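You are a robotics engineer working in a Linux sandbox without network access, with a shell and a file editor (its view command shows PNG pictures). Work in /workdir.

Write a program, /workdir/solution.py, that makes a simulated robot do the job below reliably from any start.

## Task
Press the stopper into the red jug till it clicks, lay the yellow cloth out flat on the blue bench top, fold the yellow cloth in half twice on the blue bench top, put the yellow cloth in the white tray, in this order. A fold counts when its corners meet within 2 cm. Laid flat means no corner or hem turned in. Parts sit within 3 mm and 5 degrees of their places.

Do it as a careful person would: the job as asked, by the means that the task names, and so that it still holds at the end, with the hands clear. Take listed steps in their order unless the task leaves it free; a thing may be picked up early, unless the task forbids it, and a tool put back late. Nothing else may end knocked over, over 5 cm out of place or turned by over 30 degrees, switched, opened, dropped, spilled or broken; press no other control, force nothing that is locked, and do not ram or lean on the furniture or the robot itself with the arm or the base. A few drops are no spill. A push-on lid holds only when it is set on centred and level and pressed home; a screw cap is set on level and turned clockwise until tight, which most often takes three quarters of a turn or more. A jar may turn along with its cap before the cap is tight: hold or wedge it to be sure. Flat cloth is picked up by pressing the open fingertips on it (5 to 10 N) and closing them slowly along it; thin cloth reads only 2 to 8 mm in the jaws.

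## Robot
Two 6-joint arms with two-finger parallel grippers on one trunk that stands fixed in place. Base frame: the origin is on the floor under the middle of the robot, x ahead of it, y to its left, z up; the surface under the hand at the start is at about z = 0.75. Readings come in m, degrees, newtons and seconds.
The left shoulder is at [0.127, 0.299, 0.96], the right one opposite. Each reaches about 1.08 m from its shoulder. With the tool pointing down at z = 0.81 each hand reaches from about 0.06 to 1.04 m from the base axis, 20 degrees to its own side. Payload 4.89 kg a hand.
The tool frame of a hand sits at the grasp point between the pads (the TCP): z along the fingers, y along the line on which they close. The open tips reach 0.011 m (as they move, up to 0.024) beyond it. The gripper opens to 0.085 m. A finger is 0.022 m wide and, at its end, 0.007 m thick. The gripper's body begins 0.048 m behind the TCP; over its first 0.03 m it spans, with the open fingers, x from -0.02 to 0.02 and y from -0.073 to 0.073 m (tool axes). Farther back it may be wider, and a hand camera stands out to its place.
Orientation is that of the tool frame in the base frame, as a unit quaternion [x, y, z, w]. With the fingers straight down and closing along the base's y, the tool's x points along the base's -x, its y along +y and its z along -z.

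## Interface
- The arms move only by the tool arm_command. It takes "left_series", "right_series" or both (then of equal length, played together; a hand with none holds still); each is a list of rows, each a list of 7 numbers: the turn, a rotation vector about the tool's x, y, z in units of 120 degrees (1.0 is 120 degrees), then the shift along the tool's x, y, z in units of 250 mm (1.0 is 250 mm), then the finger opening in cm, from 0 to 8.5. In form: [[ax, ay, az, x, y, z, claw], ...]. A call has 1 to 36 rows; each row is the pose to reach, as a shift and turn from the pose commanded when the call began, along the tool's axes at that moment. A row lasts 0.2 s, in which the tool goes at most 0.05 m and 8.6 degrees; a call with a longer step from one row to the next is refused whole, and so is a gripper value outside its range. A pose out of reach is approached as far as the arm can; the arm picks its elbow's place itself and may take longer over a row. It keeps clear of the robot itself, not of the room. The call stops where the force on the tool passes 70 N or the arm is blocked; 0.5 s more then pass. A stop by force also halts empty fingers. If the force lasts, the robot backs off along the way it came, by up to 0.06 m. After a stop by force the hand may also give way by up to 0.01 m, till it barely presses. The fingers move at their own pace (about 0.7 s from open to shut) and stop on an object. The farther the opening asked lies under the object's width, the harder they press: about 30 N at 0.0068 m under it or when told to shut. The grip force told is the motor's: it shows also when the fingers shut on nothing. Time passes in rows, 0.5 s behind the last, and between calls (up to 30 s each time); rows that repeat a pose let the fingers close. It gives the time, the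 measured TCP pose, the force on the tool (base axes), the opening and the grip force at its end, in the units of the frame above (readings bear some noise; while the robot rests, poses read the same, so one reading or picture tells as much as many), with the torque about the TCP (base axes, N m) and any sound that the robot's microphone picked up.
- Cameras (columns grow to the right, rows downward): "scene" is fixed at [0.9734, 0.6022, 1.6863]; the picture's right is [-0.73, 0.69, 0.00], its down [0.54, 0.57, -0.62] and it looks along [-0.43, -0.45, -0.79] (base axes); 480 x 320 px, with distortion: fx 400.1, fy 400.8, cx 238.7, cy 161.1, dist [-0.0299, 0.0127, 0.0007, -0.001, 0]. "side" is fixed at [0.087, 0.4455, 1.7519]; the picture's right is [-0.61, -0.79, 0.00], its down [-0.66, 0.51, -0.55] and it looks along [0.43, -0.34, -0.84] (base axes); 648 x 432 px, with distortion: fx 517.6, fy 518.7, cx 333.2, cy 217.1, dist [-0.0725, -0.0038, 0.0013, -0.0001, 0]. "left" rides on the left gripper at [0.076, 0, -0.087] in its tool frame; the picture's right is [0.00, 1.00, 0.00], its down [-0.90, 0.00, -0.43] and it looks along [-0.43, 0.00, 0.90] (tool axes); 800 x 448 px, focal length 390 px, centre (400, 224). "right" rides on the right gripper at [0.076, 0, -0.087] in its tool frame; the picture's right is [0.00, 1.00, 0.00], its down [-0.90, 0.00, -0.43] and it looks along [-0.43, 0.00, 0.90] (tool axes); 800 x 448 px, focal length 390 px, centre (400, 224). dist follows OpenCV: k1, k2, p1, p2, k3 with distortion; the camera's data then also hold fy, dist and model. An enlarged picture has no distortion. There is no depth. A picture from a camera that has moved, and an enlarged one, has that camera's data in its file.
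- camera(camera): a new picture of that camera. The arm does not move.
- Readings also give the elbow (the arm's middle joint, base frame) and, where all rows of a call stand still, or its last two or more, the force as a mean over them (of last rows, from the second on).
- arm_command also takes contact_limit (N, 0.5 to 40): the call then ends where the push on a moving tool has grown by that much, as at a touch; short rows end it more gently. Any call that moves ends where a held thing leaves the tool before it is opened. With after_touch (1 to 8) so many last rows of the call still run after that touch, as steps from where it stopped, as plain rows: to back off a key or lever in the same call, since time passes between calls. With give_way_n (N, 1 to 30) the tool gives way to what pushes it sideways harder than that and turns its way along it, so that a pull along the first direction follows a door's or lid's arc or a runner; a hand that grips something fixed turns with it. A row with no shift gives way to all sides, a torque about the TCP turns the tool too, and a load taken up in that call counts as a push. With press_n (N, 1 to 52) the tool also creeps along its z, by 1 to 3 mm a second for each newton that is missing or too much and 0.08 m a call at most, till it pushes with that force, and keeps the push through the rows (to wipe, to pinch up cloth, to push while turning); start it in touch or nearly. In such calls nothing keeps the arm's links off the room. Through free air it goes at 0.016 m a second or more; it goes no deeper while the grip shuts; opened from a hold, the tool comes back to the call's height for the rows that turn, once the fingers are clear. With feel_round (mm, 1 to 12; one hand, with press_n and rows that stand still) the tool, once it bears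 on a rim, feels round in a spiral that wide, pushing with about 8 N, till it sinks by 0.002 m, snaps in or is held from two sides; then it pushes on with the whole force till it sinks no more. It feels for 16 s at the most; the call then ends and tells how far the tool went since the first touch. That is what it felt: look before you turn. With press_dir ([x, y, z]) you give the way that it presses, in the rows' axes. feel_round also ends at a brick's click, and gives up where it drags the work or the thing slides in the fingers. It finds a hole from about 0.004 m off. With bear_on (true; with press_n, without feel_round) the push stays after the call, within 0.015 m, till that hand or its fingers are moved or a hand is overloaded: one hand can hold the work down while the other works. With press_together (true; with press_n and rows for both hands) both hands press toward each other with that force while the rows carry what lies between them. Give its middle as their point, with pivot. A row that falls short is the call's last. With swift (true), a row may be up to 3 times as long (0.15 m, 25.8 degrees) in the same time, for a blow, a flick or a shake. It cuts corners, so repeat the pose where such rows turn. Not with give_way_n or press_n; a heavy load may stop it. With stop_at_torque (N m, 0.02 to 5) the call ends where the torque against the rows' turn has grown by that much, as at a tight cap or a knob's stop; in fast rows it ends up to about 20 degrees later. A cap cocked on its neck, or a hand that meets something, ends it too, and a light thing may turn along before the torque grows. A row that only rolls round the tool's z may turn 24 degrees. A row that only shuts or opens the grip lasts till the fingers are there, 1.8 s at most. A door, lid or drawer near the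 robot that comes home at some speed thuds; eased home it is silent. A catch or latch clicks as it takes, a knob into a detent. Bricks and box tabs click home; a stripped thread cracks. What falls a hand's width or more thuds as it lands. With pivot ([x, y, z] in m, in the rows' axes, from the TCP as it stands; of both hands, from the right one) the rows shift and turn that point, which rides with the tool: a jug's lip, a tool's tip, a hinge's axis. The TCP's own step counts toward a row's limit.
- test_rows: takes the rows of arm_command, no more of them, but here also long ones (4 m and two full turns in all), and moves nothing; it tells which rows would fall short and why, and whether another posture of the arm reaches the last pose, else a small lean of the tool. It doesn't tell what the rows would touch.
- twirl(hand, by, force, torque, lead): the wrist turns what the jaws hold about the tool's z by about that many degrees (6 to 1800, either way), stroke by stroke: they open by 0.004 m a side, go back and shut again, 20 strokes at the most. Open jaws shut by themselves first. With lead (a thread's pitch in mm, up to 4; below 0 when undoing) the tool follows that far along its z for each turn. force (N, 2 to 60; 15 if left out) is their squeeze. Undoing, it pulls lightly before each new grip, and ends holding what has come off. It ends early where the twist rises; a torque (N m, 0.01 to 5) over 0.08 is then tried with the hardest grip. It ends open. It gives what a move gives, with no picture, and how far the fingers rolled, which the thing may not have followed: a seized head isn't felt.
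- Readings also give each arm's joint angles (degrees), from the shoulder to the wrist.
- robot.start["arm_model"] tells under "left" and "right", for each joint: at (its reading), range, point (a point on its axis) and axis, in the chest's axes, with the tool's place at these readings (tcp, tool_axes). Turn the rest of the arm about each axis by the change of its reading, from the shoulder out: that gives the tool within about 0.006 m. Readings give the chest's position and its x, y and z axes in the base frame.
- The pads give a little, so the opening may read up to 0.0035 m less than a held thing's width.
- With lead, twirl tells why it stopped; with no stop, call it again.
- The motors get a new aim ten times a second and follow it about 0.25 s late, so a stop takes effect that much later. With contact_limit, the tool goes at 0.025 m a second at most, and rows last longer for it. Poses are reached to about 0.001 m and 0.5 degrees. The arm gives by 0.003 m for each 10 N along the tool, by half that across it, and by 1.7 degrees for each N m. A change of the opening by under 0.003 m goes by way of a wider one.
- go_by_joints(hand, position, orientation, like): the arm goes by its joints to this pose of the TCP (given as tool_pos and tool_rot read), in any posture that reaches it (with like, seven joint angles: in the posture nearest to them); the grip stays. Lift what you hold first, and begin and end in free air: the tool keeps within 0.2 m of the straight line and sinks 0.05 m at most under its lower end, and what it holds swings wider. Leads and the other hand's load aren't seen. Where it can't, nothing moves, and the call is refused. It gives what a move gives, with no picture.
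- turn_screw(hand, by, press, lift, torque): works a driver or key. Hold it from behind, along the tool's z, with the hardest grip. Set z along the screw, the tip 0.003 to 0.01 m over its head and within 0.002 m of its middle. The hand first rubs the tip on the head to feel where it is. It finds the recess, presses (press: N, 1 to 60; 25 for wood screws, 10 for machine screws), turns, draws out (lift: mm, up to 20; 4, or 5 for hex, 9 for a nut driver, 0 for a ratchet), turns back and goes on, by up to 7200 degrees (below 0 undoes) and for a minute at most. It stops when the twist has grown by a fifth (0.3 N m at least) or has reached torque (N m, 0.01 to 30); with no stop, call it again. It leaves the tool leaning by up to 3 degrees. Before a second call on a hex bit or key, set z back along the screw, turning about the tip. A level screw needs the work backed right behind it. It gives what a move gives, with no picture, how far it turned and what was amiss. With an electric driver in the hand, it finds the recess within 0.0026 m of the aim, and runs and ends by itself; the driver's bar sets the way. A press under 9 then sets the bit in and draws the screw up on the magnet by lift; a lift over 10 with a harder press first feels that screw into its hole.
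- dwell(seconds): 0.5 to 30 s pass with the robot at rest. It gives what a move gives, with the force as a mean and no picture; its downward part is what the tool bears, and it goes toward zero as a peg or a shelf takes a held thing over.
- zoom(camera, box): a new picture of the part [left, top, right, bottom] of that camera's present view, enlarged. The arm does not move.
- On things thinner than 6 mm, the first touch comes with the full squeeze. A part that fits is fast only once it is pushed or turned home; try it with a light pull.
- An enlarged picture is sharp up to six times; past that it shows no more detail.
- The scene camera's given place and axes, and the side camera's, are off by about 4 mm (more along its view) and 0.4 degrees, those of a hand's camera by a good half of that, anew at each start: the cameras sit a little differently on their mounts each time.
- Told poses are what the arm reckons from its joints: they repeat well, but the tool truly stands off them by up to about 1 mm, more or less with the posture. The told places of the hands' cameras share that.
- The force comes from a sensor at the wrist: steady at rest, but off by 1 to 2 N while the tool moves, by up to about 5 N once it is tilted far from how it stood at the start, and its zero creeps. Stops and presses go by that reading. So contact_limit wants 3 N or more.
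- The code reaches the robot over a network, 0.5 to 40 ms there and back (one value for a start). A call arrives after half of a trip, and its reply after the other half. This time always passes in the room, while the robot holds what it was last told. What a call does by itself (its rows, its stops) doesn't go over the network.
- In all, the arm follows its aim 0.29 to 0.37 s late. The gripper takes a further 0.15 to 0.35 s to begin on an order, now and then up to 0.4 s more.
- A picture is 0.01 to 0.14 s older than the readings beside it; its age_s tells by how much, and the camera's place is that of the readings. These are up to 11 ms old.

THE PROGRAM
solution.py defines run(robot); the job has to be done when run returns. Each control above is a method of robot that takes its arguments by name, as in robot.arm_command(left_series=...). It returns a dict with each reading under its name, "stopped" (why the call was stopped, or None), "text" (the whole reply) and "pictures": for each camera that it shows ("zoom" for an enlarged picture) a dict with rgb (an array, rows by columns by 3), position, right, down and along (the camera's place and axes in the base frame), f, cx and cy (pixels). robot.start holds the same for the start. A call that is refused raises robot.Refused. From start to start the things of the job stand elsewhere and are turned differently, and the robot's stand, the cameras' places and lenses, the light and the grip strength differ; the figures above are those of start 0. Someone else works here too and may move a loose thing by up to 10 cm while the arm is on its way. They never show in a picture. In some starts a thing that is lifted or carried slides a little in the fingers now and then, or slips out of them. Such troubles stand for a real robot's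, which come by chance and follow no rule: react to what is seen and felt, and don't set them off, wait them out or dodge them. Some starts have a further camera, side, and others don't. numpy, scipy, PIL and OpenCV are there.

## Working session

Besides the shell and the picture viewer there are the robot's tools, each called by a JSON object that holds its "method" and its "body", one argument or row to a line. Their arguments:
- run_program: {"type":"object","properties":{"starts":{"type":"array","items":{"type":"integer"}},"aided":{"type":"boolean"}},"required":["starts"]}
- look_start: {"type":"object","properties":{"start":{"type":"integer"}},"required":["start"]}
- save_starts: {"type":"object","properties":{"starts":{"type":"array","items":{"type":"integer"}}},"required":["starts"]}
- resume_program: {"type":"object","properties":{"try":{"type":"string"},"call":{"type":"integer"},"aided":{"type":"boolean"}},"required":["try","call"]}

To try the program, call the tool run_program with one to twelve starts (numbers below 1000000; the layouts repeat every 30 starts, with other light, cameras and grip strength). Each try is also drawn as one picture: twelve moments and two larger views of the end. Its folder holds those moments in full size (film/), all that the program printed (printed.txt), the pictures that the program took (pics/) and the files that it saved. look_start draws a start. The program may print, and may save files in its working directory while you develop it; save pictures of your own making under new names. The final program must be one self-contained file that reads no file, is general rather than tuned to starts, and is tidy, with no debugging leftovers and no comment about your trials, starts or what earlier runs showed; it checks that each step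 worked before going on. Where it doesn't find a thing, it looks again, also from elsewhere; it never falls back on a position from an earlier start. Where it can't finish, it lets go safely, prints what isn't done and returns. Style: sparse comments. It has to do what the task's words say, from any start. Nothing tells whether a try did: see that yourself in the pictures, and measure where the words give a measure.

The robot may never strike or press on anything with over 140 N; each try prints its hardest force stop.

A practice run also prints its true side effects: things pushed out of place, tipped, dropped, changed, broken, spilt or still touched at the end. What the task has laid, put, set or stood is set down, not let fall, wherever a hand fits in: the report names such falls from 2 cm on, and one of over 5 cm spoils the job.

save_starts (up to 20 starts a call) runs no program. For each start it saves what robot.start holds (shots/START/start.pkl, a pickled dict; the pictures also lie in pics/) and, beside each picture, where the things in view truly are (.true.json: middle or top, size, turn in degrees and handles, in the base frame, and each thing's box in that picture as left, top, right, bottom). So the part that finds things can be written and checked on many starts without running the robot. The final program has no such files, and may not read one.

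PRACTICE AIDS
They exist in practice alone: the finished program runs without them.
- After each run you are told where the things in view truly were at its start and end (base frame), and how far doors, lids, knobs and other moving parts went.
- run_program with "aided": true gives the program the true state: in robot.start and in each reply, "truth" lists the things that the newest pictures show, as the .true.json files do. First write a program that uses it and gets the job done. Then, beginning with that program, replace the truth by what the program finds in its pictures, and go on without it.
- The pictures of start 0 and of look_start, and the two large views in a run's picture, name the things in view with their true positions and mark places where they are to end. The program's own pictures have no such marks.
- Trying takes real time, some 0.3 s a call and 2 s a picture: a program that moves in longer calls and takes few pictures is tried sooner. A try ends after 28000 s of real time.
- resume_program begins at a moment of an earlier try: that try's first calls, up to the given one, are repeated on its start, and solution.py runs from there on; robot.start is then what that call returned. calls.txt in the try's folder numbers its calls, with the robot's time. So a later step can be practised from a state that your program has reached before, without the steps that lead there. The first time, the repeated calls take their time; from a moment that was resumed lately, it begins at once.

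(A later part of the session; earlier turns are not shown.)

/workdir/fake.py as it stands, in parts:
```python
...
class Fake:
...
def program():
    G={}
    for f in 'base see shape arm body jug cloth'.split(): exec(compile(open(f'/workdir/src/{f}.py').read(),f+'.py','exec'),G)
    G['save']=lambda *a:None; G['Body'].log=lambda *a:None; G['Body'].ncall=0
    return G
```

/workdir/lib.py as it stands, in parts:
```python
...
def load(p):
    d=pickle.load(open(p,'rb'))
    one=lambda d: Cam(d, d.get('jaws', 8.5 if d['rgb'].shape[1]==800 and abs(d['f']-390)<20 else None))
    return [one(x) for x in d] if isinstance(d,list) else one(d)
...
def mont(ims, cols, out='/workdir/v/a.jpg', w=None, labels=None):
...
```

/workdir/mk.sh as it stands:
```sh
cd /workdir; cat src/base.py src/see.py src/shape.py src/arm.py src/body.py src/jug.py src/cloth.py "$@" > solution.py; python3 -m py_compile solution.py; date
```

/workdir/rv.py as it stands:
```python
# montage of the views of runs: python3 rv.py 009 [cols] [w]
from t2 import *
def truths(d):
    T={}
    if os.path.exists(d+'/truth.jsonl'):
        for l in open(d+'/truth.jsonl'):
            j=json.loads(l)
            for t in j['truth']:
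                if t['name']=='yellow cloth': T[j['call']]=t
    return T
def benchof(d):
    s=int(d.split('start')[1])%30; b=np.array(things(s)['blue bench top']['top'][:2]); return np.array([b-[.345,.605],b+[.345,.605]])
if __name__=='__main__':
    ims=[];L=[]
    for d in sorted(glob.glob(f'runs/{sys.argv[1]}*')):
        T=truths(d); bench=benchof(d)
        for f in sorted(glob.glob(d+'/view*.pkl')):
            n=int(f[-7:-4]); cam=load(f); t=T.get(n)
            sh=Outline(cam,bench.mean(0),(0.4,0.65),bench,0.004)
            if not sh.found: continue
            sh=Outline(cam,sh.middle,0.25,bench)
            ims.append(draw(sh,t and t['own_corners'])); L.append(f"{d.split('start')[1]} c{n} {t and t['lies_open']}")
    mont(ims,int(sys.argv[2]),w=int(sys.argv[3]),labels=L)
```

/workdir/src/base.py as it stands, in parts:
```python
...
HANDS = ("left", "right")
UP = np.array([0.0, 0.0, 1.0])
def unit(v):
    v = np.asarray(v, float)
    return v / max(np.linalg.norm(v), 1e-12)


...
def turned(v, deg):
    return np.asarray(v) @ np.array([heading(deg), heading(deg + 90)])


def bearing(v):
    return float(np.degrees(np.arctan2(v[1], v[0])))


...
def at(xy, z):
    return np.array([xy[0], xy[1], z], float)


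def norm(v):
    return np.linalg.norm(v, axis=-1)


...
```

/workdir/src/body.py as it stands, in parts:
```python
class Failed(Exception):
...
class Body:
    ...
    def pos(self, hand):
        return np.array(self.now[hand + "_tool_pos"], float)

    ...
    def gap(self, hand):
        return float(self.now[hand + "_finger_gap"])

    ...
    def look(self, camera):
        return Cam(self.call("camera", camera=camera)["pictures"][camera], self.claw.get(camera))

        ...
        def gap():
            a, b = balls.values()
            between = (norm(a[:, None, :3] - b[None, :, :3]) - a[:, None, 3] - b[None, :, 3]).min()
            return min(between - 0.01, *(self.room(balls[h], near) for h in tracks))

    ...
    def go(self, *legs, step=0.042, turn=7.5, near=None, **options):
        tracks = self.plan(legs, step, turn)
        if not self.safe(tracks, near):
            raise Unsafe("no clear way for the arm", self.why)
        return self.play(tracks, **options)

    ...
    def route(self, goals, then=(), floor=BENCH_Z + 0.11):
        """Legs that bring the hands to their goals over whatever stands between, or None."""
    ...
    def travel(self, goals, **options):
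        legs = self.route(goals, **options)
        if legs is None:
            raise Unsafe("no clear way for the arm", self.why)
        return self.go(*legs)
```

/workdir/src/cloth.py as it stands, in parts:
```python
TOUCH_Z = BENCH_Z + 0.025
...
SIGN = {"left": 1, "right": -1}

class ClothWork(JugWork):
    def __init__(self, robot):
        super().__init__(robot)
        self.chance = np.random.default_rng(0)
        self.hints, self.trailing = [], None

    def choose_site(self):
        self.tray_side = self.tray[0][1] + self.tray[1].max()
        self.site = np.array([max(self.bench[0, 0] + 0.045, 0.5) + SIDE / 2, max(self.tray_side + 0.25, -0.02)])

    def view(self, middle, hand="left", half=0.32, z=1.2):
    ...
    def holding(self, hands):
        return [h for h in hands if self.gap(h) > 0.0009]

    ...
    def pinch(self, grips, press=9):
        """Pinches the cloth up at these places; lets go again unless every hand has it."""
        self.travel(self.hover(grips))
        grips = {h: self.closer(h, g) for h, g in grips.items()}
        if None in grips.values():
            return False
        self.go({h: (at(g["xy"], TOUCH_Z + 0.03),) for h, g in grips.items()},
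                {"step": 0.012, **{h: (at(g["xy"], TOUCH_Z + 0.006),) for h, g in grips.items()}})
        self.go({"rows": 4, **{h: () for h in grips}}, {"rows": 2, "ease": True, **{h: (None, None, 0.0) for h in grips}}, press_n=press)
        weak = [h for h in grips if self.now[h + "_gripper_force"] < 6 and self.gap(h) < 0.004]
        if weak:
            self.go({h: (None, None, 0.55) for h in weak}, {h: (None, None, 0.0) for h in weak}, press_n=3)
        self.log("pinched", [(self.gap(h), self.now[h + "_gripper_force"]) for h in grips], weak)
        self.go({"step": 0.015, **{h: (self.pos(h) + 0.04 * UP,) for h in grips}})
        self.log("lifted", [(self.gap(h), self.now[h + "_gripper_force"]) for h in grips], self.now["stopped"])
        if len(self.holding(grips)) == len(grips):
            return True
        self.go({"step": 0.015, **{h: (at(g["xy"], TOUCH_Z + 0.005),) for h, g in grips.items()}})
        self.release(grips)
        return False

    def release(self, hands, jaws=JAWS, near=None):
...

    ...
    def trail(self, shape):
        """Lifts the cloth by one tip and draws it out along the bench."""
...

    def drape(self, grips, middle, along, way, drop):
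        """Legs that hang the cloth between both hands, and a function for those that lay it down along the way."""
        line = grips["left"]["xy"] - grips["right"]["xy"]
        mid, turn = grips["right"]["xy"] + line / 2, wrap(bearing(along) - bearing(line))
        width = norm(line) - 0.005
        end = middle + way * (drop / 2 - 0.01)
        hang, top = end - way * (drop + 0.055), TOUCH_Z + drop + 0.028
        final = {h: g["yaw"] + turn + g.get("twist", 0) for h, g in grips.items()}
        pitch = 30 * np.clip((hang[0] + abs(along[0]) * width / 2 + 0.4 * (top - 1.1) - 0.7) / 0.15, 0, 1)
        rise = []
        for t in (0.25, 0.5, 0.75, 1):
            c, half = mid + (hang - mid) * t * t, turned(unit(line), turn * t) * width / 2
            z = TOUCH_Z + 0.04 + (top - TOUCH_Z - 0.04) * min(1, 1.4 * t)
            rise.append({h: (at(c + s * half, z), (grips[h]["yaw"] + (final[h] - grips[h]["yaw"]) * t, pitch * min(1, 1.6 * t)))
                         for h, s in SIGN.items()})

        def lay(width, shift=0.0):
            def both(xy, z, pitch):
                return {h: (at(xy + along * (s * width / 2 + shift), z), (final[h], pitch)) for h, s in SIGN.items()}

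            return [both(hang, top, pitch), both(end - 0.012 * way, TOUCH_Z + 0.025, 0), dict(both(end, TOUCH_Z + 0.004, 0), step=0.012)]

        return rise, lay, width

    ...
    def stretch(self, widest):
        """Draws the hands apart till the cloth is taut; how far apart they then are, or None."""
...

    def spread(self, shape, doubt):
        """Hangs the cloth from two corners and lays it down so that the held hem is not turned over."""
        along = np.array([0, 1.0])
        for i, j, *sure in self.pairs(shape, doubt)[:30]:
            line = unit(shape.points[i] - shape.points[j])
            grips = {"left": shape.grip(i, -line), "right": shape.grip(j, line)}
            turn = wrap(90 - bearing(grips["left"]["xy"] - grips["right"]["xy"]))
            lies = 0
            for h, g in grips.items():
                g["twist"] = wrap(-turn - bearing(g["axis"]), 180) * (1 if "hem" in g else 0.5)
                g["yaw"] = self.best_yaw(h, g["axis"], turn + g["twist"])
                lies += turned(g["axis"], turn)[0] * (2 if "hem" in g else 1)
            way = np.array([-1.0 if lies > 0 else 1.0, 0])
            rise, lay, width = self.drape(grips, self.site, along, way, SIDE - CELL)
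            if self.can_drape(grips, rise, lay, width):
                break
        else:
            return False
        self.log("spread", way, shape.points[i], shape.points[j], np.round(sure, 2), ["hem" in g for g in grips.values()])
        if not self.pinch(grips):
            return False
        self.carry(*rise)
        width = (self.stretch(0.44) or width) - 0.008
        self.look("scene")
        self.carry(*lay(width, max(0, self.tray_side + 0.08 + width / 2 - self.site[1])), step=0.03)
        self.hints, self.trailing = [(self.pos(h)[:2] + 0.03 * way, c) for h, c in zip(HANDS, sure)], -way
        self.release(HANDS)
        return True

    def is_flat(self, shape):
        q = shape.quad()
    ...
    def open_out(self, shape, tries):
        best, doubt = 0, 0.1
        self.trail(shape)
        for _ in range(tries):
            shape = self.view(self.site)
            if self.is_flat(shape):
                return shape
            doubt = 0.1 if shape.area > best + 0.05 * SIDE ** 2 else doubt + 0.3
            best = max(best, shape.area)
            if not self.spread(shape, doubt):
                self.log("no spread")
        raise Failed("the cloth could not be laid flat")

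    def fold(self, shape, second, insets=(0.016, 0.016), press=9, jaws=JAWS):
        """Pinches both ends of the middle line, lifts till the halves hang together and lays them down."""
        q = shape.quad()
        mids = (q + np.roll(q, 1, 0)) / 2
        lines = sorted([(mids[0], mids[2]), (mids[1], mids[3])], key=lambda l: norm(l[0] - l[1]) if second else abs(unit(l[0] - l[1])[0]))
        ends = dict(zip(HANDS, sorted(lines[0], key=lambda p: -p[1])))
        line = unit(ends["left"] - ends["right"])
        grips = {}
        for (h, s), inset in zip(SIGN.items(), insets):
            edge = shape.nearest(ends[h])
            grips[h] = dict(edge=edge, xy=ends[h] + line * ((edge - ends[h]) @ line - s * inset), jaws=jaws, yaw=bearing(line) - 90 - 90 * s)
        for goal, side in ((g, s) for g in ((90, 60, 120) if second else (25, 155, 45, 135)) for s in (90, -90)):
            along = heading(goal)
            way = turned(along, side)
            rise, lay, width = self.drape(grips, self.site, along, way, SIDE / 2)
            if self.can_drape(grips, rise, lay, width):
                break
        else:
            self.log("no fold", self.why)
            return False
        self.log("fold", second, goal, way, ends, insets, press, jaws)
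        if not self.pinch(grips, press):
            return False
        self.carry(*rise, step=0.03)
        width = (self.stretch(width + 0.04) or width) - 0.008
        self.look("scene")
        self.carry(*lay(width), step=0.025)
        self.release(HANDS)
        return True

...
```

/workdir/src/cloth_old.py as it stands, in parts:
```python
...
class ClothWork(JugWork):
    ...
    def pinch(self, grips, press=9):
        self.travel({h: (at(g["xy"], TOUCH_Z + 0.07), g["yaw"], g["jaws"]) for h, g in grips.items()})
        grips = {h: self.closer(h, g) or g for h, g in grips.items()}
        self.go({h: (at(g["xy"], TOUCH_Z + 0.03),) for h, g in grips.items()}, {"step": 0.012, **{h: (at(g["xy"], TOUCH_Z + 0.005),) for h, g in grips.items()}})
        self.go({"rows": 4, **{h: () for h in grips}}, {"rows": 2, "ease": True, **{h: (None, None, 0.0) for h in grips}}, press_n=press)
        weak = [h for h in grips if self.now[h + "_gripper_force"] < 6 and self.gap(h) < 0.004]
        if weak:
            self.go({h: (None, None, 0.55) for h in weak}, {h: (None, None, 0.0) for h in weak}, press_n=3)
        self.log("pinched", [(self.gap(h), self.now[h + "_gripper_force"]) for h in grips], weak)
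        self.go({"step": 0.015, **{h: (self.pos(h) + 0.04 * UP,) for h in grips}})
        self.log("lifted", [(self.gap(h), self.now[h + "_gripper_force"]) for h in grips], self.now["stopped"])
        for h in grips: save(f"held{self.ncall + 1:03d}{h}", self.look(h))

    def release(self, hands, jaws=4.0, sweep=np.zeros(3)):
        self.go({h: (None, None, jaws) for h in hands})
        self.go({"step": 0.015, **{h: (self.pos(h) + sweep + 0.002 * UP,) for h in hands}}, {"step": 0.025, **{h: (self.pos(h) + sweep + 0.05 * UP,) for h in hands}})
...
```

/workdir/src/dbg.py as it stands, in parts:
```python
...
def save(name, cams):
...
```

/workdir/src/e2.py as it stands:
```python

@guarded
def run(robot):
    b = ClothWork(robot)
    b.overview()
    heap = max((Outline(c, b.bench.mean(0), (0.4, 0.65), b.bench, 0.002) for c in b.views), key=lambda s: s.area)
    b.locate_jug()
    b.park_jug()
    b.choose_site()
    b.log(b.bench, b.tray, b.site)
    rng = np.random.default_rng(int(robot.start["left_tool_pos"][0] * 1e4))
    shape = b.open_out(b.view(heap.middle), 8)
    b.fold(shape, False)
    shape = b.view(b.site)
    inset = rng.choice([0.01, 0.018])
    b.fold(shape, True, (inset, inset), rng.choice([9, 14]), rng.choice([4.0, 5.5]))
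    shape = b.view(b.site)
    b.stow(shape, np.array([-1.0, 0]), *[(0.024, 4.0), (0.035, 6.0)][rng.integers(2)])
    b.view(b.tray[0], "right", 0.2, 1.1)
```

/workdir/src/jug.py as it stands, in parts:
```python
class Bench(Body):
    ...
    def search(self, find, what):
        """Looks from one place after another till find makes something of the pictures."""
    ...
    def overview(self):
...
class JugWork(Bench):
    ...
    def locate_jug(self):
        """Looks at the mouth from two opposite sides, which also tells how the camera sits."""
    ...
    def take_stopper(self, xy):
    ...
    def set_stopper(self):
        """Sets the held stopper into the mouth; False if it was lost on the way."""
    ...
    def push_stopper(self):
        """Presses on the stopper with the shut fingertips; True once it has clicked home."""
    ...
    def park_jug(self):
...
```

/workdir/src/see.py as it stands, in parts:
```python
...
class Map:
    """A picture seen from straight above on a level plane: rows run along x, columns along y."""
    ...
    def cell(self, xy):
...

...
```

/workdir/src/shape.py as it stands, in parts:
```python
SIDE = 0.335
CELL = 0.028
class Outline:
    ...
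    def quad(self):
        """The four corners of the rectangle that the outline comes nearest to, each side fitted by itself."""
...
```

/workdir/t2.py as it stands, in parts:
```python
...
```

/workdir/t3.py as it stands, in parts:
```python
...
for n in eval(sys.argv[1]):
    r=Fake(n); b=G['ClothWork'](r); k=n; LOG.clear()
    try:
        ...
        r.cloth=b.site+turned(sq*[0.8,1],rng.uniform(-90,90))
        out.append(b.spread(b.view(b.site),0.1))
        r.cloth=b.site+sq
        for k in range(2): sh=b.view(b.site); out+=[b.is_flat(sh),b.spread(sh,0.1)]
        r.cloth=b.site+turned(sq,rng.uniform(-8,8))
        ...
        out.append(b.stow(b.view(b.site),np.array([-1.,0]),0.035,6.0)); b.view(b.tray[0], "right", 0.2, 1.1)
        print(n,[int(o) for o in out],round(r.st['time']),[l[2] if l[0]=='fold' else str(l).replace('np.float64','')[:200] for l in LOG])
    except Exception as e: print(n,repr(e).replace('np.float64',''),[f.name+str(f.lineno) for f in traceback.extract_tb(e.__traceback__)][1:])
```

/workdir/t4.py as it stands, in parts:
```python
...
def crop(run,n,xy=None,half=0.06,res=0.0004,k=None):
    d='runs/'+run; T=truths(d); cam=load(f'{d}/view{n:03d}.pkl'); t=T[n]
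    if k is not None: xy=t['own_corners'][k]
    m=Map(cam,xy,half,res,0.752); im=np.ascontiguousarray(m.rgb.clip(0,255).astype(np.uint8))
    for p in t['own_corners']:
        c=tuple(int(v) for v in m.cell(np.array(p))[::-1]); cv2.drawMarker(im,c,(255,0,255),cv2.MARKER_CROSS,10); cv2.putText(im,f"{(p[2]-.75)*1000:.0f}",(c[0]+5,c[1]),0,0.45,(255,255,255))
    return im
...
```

```bash
cd /workdir; python3 rv.py 014 9 215; for d in runs/014*; do echo $d $(tail -1 $d/log.txt | cut -c1-100) $(grep -c "no spread" $d/log.txt) $(grep -c "not there" $d/log.txt); done; grep "^\[" runs/014_start8/log.txt | cut -c1-160 | head -20
```

```text
runs/014_start10 <run_path>.Failed: the cloth could not be laid flat 0 0
runs/014_start18 <run_path>.Failed: the cloth could not be laid flat 0 0
runs/014_start23 <run_path>.Failed: the cloth could not be laid flat 0 0
runs/014_start24 <run_path>.Failed: the cloth could not be laid flat 0 0
runs/014_start25 <run_path>.Failed: the cloth could not be laid flat 2 0
runs/014_start26 <run_path>.Failed: the cloth could not be laid flat 1 0
runs/014_start27 <run_path>.Failed: the cloth could not be laid flat 1 0
runs/014_start28 <run_path>.Failed: the cloth could not be laid flat 0 0
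runs/014_start3 <run_path>.Failed: the cloth could not be laid flat 1 0
runs/014_start5 <run_path>.Failed: the cloth could not be laid flat 1 0
runs/014_start6 <run_path>.Failed: the cloth could not be laid flat 4 0
runs/014_start8 <run_path>.Failed: the cloth could not be laid flat 8 0
[25.5 20s c13] jug down 0.0007999999999999119
[27.5 21s c14] [[ 0.525 -0.57 ]
[30.3 23s c16] view 0.3022588549788371 (True, array([0.9224, 0.2633]))
[30.3 24s c16] trail from [0.8389 0.2305] 0.432778303786418
[40.1 42s c20] pinched [(0.0019, 32.8)] []
[41.3 45s c21] lifted [(0.0019, 32.5)] None
[56.8 90s c27] view 0.2561995990198262 (True, array([0.6613, 0.0596]))
[56.8 90s c27] flat? [0.1297 0.2441 0.1349 0.2422] [0.0199 0.0351 0.0277 0.0028] 0.2561995990198262
[56.8 102s c27] no spread
[70.0 109s c29] view 0.25596792158609927 (True, array([0.6609, 0.0595]))
[70.0 109s c29] flat? [0.1294 0.249  0.1331 0.2401] [0.021  0.0359 0.0267 0.0029] 0.25596792158609927
[70.0 124s c29] no spread
[85.2 132s c31] view 0.25604811762085095 (True, array([0.6613, 0.0597]))
[85.2 132s c31] flat? [0.13   0.2449 0.1342 0.2425] [0.0209 0.0346 0.0281 0.0025] 0.25604811762085095
[85.2 146s c31] no spread
[99.9 157s c33] view 0.2560659389619068 (True, array([0.661 , 0.0597]))
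[99.9 157s c33] flat? [0.1294 0.2449 0.1344 0.2425] [0.0205 0.0346 0.028  0.0026] 0.2560659389619068
[99.9 172s c33] no spread
[115.1 179s c35] view 0.25600356426821114 (True, array([0.661 , 0.0594]))
[115.1 179s c35] flat? [0.1323 0.2512 0.1301 0.2382] [0.0222 0.0356 0.0249 0.0034] 0.25600356426821114
```

View /workdir/v/a.jpg

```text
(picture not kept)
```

```bash
cd /workdir && cat > t7.py <<'E'
from rv import *
ims=[];L=[]
for run,n,side in eval(sys.argv[1]):
    d='runs/'+run; t=truths(d)[n]; cam=load(f'{d}/view{n:03d}.pkl'); C=np.array(t['own_corners'])
    o=np.argsort(side*C[:,0])[2:]
    m=Map(cam,C[o,:2].mean(0)-[side*0.015,0],(0.045,0.2),0.00045,0.752); im=np.ascontiguousarray(m.rgb.clip(0,255).astype(np.uint8))
    for p in C:
        c=tuple(int(v) for v in m.cell(np.array(p))[::-1]); cv2.drawMarker(im,c,(255,0,255),cv2.MARKER_CROSS,10); cv2.putText(im,f"{(p[2]-.75)*1000:.0f}",(c[0]+5,c[1]),0,0.45,(255,255,255))
    ims.append(im); L.append(f"{run[9:]} c{n} top{(t['top_z']-.75)*1000:.0f}")
mont(ims,2,labels=L)
E
python3 t7.py "[('014_start28',72,-1),('014_start28',89,1),('014_start18',87,-1),('014_start18',101,1),('014_start23',68,-1),('014_start23',82,1),('014_start26',73,-1),('014_start26',88,1),('014_start18',42,1),('014_start18',73,1)]"; ls runs/014_start28/pics | tr '\n' ' ' | cut -c1-900
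```

```text
000_left.json 000_left.png 000_right.json 000_right.png 000_scene.json 000_scene.png 000_side.json 000_side.png 002_left.json 002_left.png 003_right.json 003_right.png 006_left.json 006_left.png 009_left.json 009_left.png 011_left.json 011_left.png 021_left.json 021_left.png 023_left.json 023_left.png 034_left.json 034_left.png 037_left.json 037_left.png 038_right.json 038_right.png 046_scene.json 046_scene.png 053_left.json 053_left.png 055_left.json 055_left.png 056_right.json 056_right.png 066_scene.json 066_scene.png 072_left.json 072_left.png 075_left.json 075_left.png 077_left.json 077_left.png 078_right.json 078_right.png 087_scene.json 087_scene.png 093_left.json 093_left.png 095_left.json 095_left.png 096_right.json 096_right.png 104_scene.json 104_scene.png 110_left.json 110_left.png 112_left.json 112_left.png 114_left.json 114_left.png 115_right.json 115_right.png 122_scene.js
```

View /workdir/v/a.jpg

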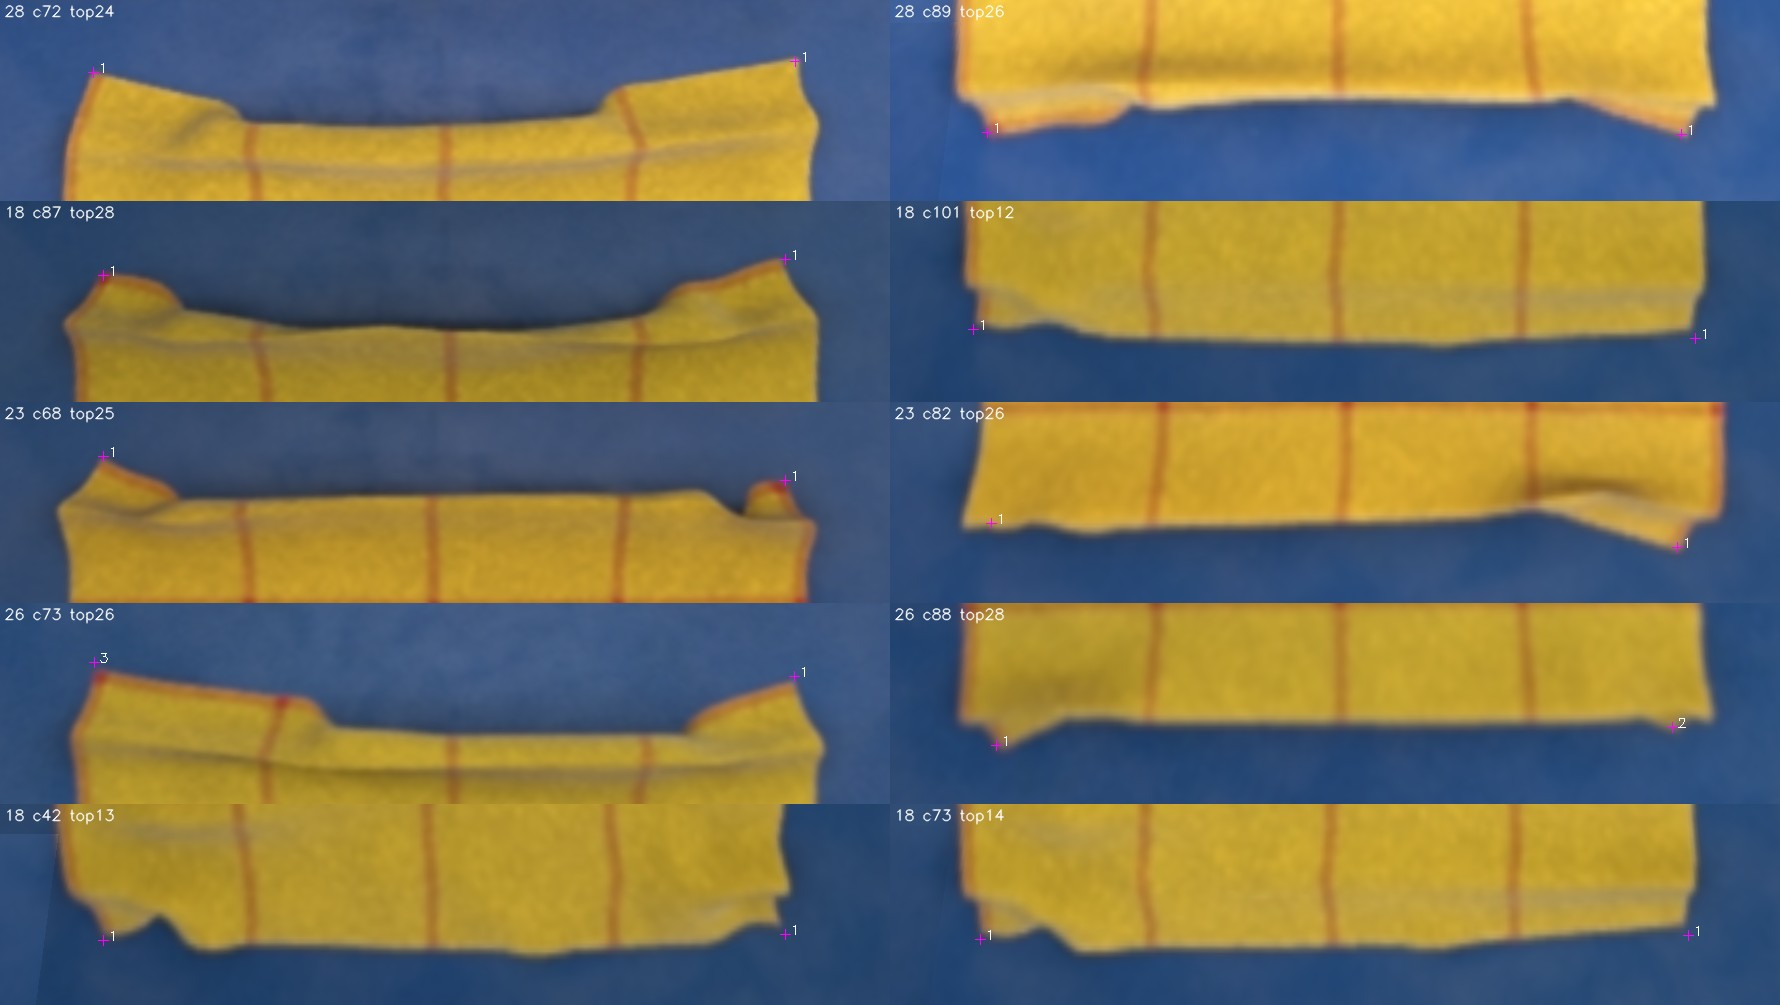

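```bash
cd /workdir && cat > t8.py <<'E'
from rv import *
# follow one own corner through a run: views and hovers
ims=[];L=[]
for run,n0,xy in eval(sys.argv[1]):
    d='runs/'+run; T=truths(d); C=np.array(T[n0]['own_corners']); k=(C[:,:2]@np.array(xy)).argmax()
    row=[]
    for f in sorted(glob.glob(d+'/view*.pkl')+glob.glob(d+'/hover*.pkl'),key=lambda f:''.join(c for c in os.path.basename(f) if c.isdigit())):
        n=int(''.join(c for c in os.path.basename(f) if c.isdigit())); t=T.get(n)
        if not t: continue
        p=np.array(t['own_corners'][k]); cam=load(f); hov='hover' in f
        if hov and norm(cam.pos[:2]-p[:2])>0.14: continue
        m=Map(cam,p,0.05,0.0005,0.755); im=np.ascontiguousarray(m.rgb.clip(0,255).astype(np.uint8))
        cv2.drawMarker(im,(100,100),(255,0,255),cv2.MARKER_CROSS,8)
        row.append((im,f"{run[9:]} {'H' if hov else 'v'}{n} z{(p[2]-.75)*1000:.0f}"))
    row=row[1:10]; row+=[(np.zeros_like(im),'')]*(9-len(row))
    ims+=[r[0] for r in row]; L+=[r[1] for r in row]
mont(ims,9,labels=L)
E
python3 t8.py "[('014_start24',102,(1,1)),('014_start25',101,(-1,1)),('014_start6',116,(-1,-1)),('014_start27',89,(1,1)),('014_start3',83,(-1,1))]"
```

```text
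(no output)
```

View /workdir/v/a.jpg

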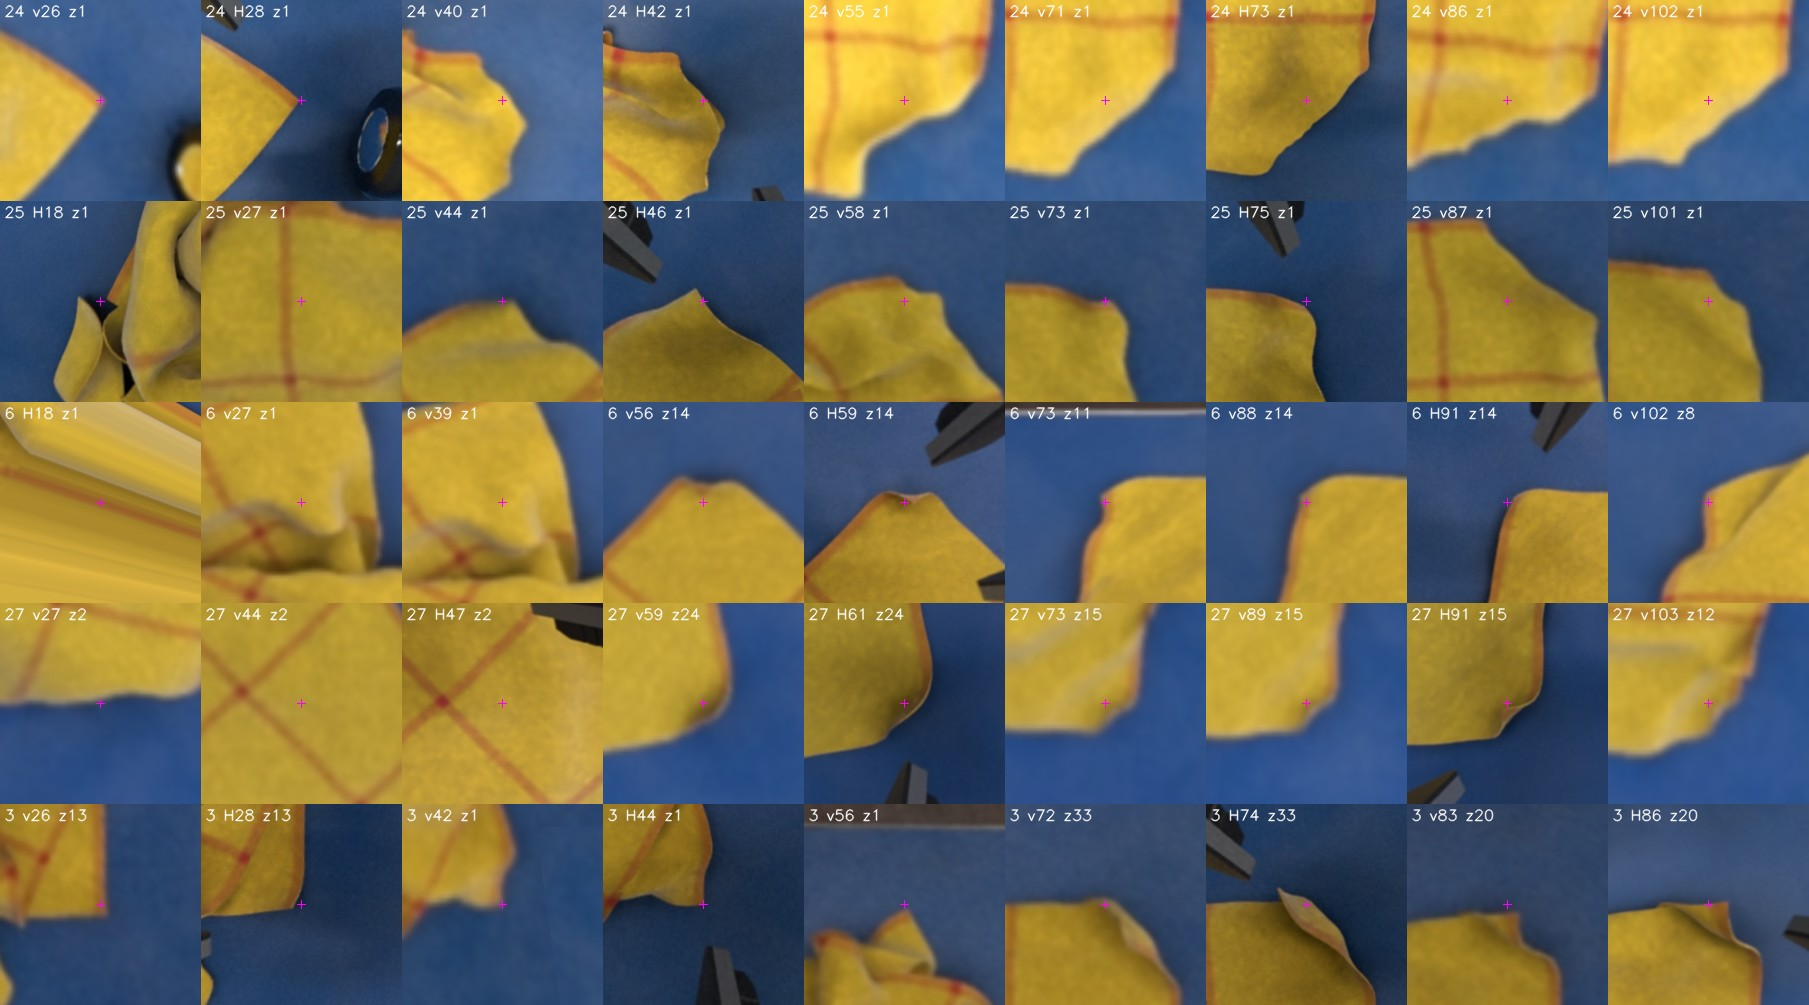

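```bash
cd /workdir && python3 - <<'E'
s=open('src/cloth.py').read()
s=s.replace("""**{h: (None, None, 0.0) for h in grips}}, press_n=press)
        weak = [h for h in grips if self.now[h + "_gripper_force"] < 6 and self.gap(h) < 0.004]
        if weak:
            self.go({h: (None, None, 0.55) for h in weak}, {h: (None, None, 0.0) for h in weak}, press_n=3)
        self.log("pinched", [(self.gap(h), self.now[h + "_gripper_force"]) for h in grips], weak)
""","""**{h: (None, None, self.shut) for h in grips}}, press_n=press)
        self.log("pinched", [(self.gap(h), self.now[h + "_gripper_force"]) for h in grips])
""")
s=s.replace("""        if len(self.holding(grips)) == len(grips):
            return True
""","""        for h in grips: save(f"held{self.ncall + 1:03d}{h}", self.look(h))
        if len(self.holding(grips)) == len(grips):
            return True
""")
s=s.replace("def drape(self, grips, middle, along, way, drop):","def drape(self, grips, middle, along, way, drop, least=0.0, height=0.004, lean=0):")
s=s.replace("width = norm(line) - 0.005\n","width = max(norm(line) - 0.005, least)\n")
s=s.replace("""            return [both(hang, top, pitch), both(end - 0.012 * way, TOUCH_Z + 0.025, 0), dict(both(end, TOUCH_Z + 0.004, 0), step=0.012)]
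""","""            last = max(lean * way[0], 150 * (end[0] - 0.84)) if end[0] > 0.84 else lean * way[0]
            return [both(hang, top, pitch), both(end - 0.015 * way, TOUCH_Z + max(height, 0.025), last), dict(both(end, TOUCH_Z + height, last), step=0.012)]
""")
s=s.replace("def spread(self, shape, doubt):","def spread(self, shape, doubt, height, lean):")
s=s.replace("rise, lay, width = self.drape(grips, self.site, along, way, SIDE - CELL)","rise, lay, width = self.drape(grips, self.site + 0.025 * way, along, way, SIDE - CELL, 0.24 if self.pull else 0.285, height, lean)")
s=s.replace("""        width = (self.stretch(0.44) or width) - 0.008
""","""        if self.pull: width = (self.stretch(0.44) or width) - 0.008
""")
s=s.replace("""        width = (self.stretch(width + 0.04) or width) - 0.008
""","")
s=s.replace("""        self.release(HANDS)
        return True

    def is_flat""","""        self.log("laid", [(self.gap(h), self.now[h + "_gripper_force"]) for h in grips])
        self.release(HANDS)
        return True

    def smooth(self, shape, way, length=0.065):
        \"\"\"Presses on the two corners that lie this way and slides the cloth along, which draws out what is tucked under behind.\"\"\"
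        q = shape.quad()
        ends = dict(zip(HANDS, sorted(sorted(q, key=lambda p: p @ way)[2:], key=lambda p: -p[1])))
        line = unit(ends["left"] - ends["right"])
        way = turned(line, 90) * np.sign(turned(line, 90) @ way)
        starts = {h: ends[h] - 0.03 * way - 0.03 * s * line for h, s in SIGN.items()}
        goals = {h: starts[h] + length * way + 0.002 * s * line for h, s in SIGN.items()}
        for pitch in (0, 10, 20):
            tilt = {h: (bearing(line) - 90, pitch) for h in HANDS}
            back = 0.024 * np.array([np.sin(np.radians(pitch)), 0, 0])
            hover = {h: (at(starts[h], TOUCH_Z + 0.04) - back, tilt[h], 1.0) for h in HANDS}
            if self.route(hover, [{h: (at(goals[h], TOUCH_Z + z) - back,) for h in HANDS} for z in (0, 0.05)]):
                break
        else:
            return False
        self.log("smooth", way, pitch)
        self.travel(hover)
        self.go({h: (at(starts[h], TOUCH_Z + 0.006) - back,) for h in HANDS}, step=0.012)
        self.go({"rows": 4, **{h: () for h in HANDS}}, {h: (at(goals[h], TOUCH_Z + 0.006) - back,) for h in HANDS}, step=0.012, press_n=4)
        self.go({h: (self.pos(h) + 0.05 * UP,) for h in HANDS}, step=0.02)
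        return True

    def is_flat""")
a=s.index("            if not self.spread(shape, doubt):"); b=s.index("        raise Failed(\"the cloth could not")
s=s[:a]+"""            if fresh and shape.area > 0.8 * SIDE ** 2 and self.smooth(shape, self.trailing):
                fresh = False
                continue
            v = self.rng.choice([0.03, 0.06]), self.rng.choice([0, 30])
            self.log("VAR", self.shut, *v)
            fresh = self.spread(shape, doubt, *v)
            if not fresh:
                self.log("no spread")
                if shape.area < 0.5 * SIDE ** 2 and doubt > 0.3:
                    self.trail(self.view(self.site))
"""+s[b:]
s=s.replace("best, doubt = 0, 0.1\n","best, doubt, fresh = 0, 0.1, False\n")
s=s.replace("doubt = 0.1 if shape.area > best + 0.05 * SIDE ** 2 else doubt + 0.3","doubt = 0.1 if shape.area > min(best + 0.05 * SIDE ** 2, 0.8 * SIDE ** 2) else doubt + 0.3")
open('src/cloth.py','w').write(s)
s=open('src/e2.py').read()
s=s.replace("""    b.locate_jug()
    b.park_jug()
""","""    st = b.search(b.stopper_in_view, "stopper")
    b.locate_jug()
    b.take_stopper(st)
    b.set_stopper(); b.push_stopper()
    if b.handle is None: b.locate_jug()
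    b.park_jug()
""")
s=s.replace("""    shape = b.open_out(b.view(heap.middle), 8)""","""    b.rng = rng
    b.shut, b.pull = [(0.1, True), (0.18, True), (0.18, False), (0.26, False)][int(os.getcwd().split("start")[-1].split("/")[0]) % 4 if "start" in os.getcwd() else rng.integers(4)]
    shape = b.open_out(b.view(heap.middle), 11)""").replace("@guarded","import os\n@guarded")
open('src/e2.py','w').write(s)
s=open('t3.py').read()
s=s.replace("LOG.clear()","LOG.clear(); b.shut=0.2; b.pull=n%2")
s=s.replace("b.spread(b.view(b.site),0.1)","b.spread(b.view(b.site),0.1,0.03,30)").replace("b.spread(sh,0.1)]","b.spread(sh,0.1,0.06,30*(n%3>0))]; r.cloth=b.site-0.025*b.trailing+sq; out.append(b.smooth(b.view(b.site),b.trailing))")
open('t3.py','w').write(s)
E
cat > t9.py <<'E'
from fake import *
G=program(); r=Fake(8); b=G['ClothWork'](r); b.overview(); b.choose_site(); b.jug=np.array([0.6,0.565]); b.handle=0; b.shut=.2; b.pull=True
b.view(b.site); sh=G['Outline'](load('runs/014_start8/view027.pkl'),b.site,0.32,b.bench)
cd=b.can_drape
def f(*a):
    o=cd(*a)
    if not o: print(str(b.why).replace('np.float64','').replace('array','')[:230])
    return o
b.can_drape=f; b.pinch=lambda g:print('ok',g)
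b.spread(sh,0.1,0.03,0)
E
(OMP_NUM_THREADS=1 python3 t3.py 0,6,8,10 > a.txt 2>&1 &  OMP_NUM_THREADS=1 python3 t3.py 3,18,24 > b.txt 2>&1; python3 t9.py | head -12; wait; cat a.txt b.txt)
```

```text
ok {'left': {'edge': array([0.599, 0.181]), 'hem': array([ 0.981, -0.191]), 'axis': array([-0.191, -0.981]), 'xy': array([0.607, 0.151]), 'twist': -43.920775393567226, 'yaw': np.float64(-11.039207414688917)}, 'right': {'edge': array([0.732, 0.025]), 'hem': array([-0.692,  0.722]), 'axis': array([-0.722, -0.692]), 'xy': array([0.702, 0.016]), 'twist': -8.769260270683958, 'yaw': np.float64(133.80927746242784)}}
0 [1, 1, 1, 1, 1, 1, 1, 1, 1, 1, 1] 201 [25, 90]
6 [1, 1, 1, 1, 1, 1, 1, 1, 1, 1, 1] 203 [45, 90]
8 [1, 1, 1, 1, 1, 1, 1, 1, 1, 1, 1] 201 [25, 90]
10 [1, 1, 1, 1, 1, 1, 1, 1, 1, 1, 1] 199 [25, 90]
3 [1, 1, 1, 1, 1, 1, 1, 1, 1, 1, 1] 209 [25, 90]
18 [1, 1, 1, 1, 1, 1, 1, 1, 1, 1, 1] 201 [25, 90]
24 [1, 1, 1, 1, 1, 1, 1, 1, 1, 1, 1] 202 [45, 90]
```

```bash
cd /workdir && sh mk.sh src/dbg.py src/e2.py
```

```text
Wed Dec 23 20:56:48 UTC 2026
```

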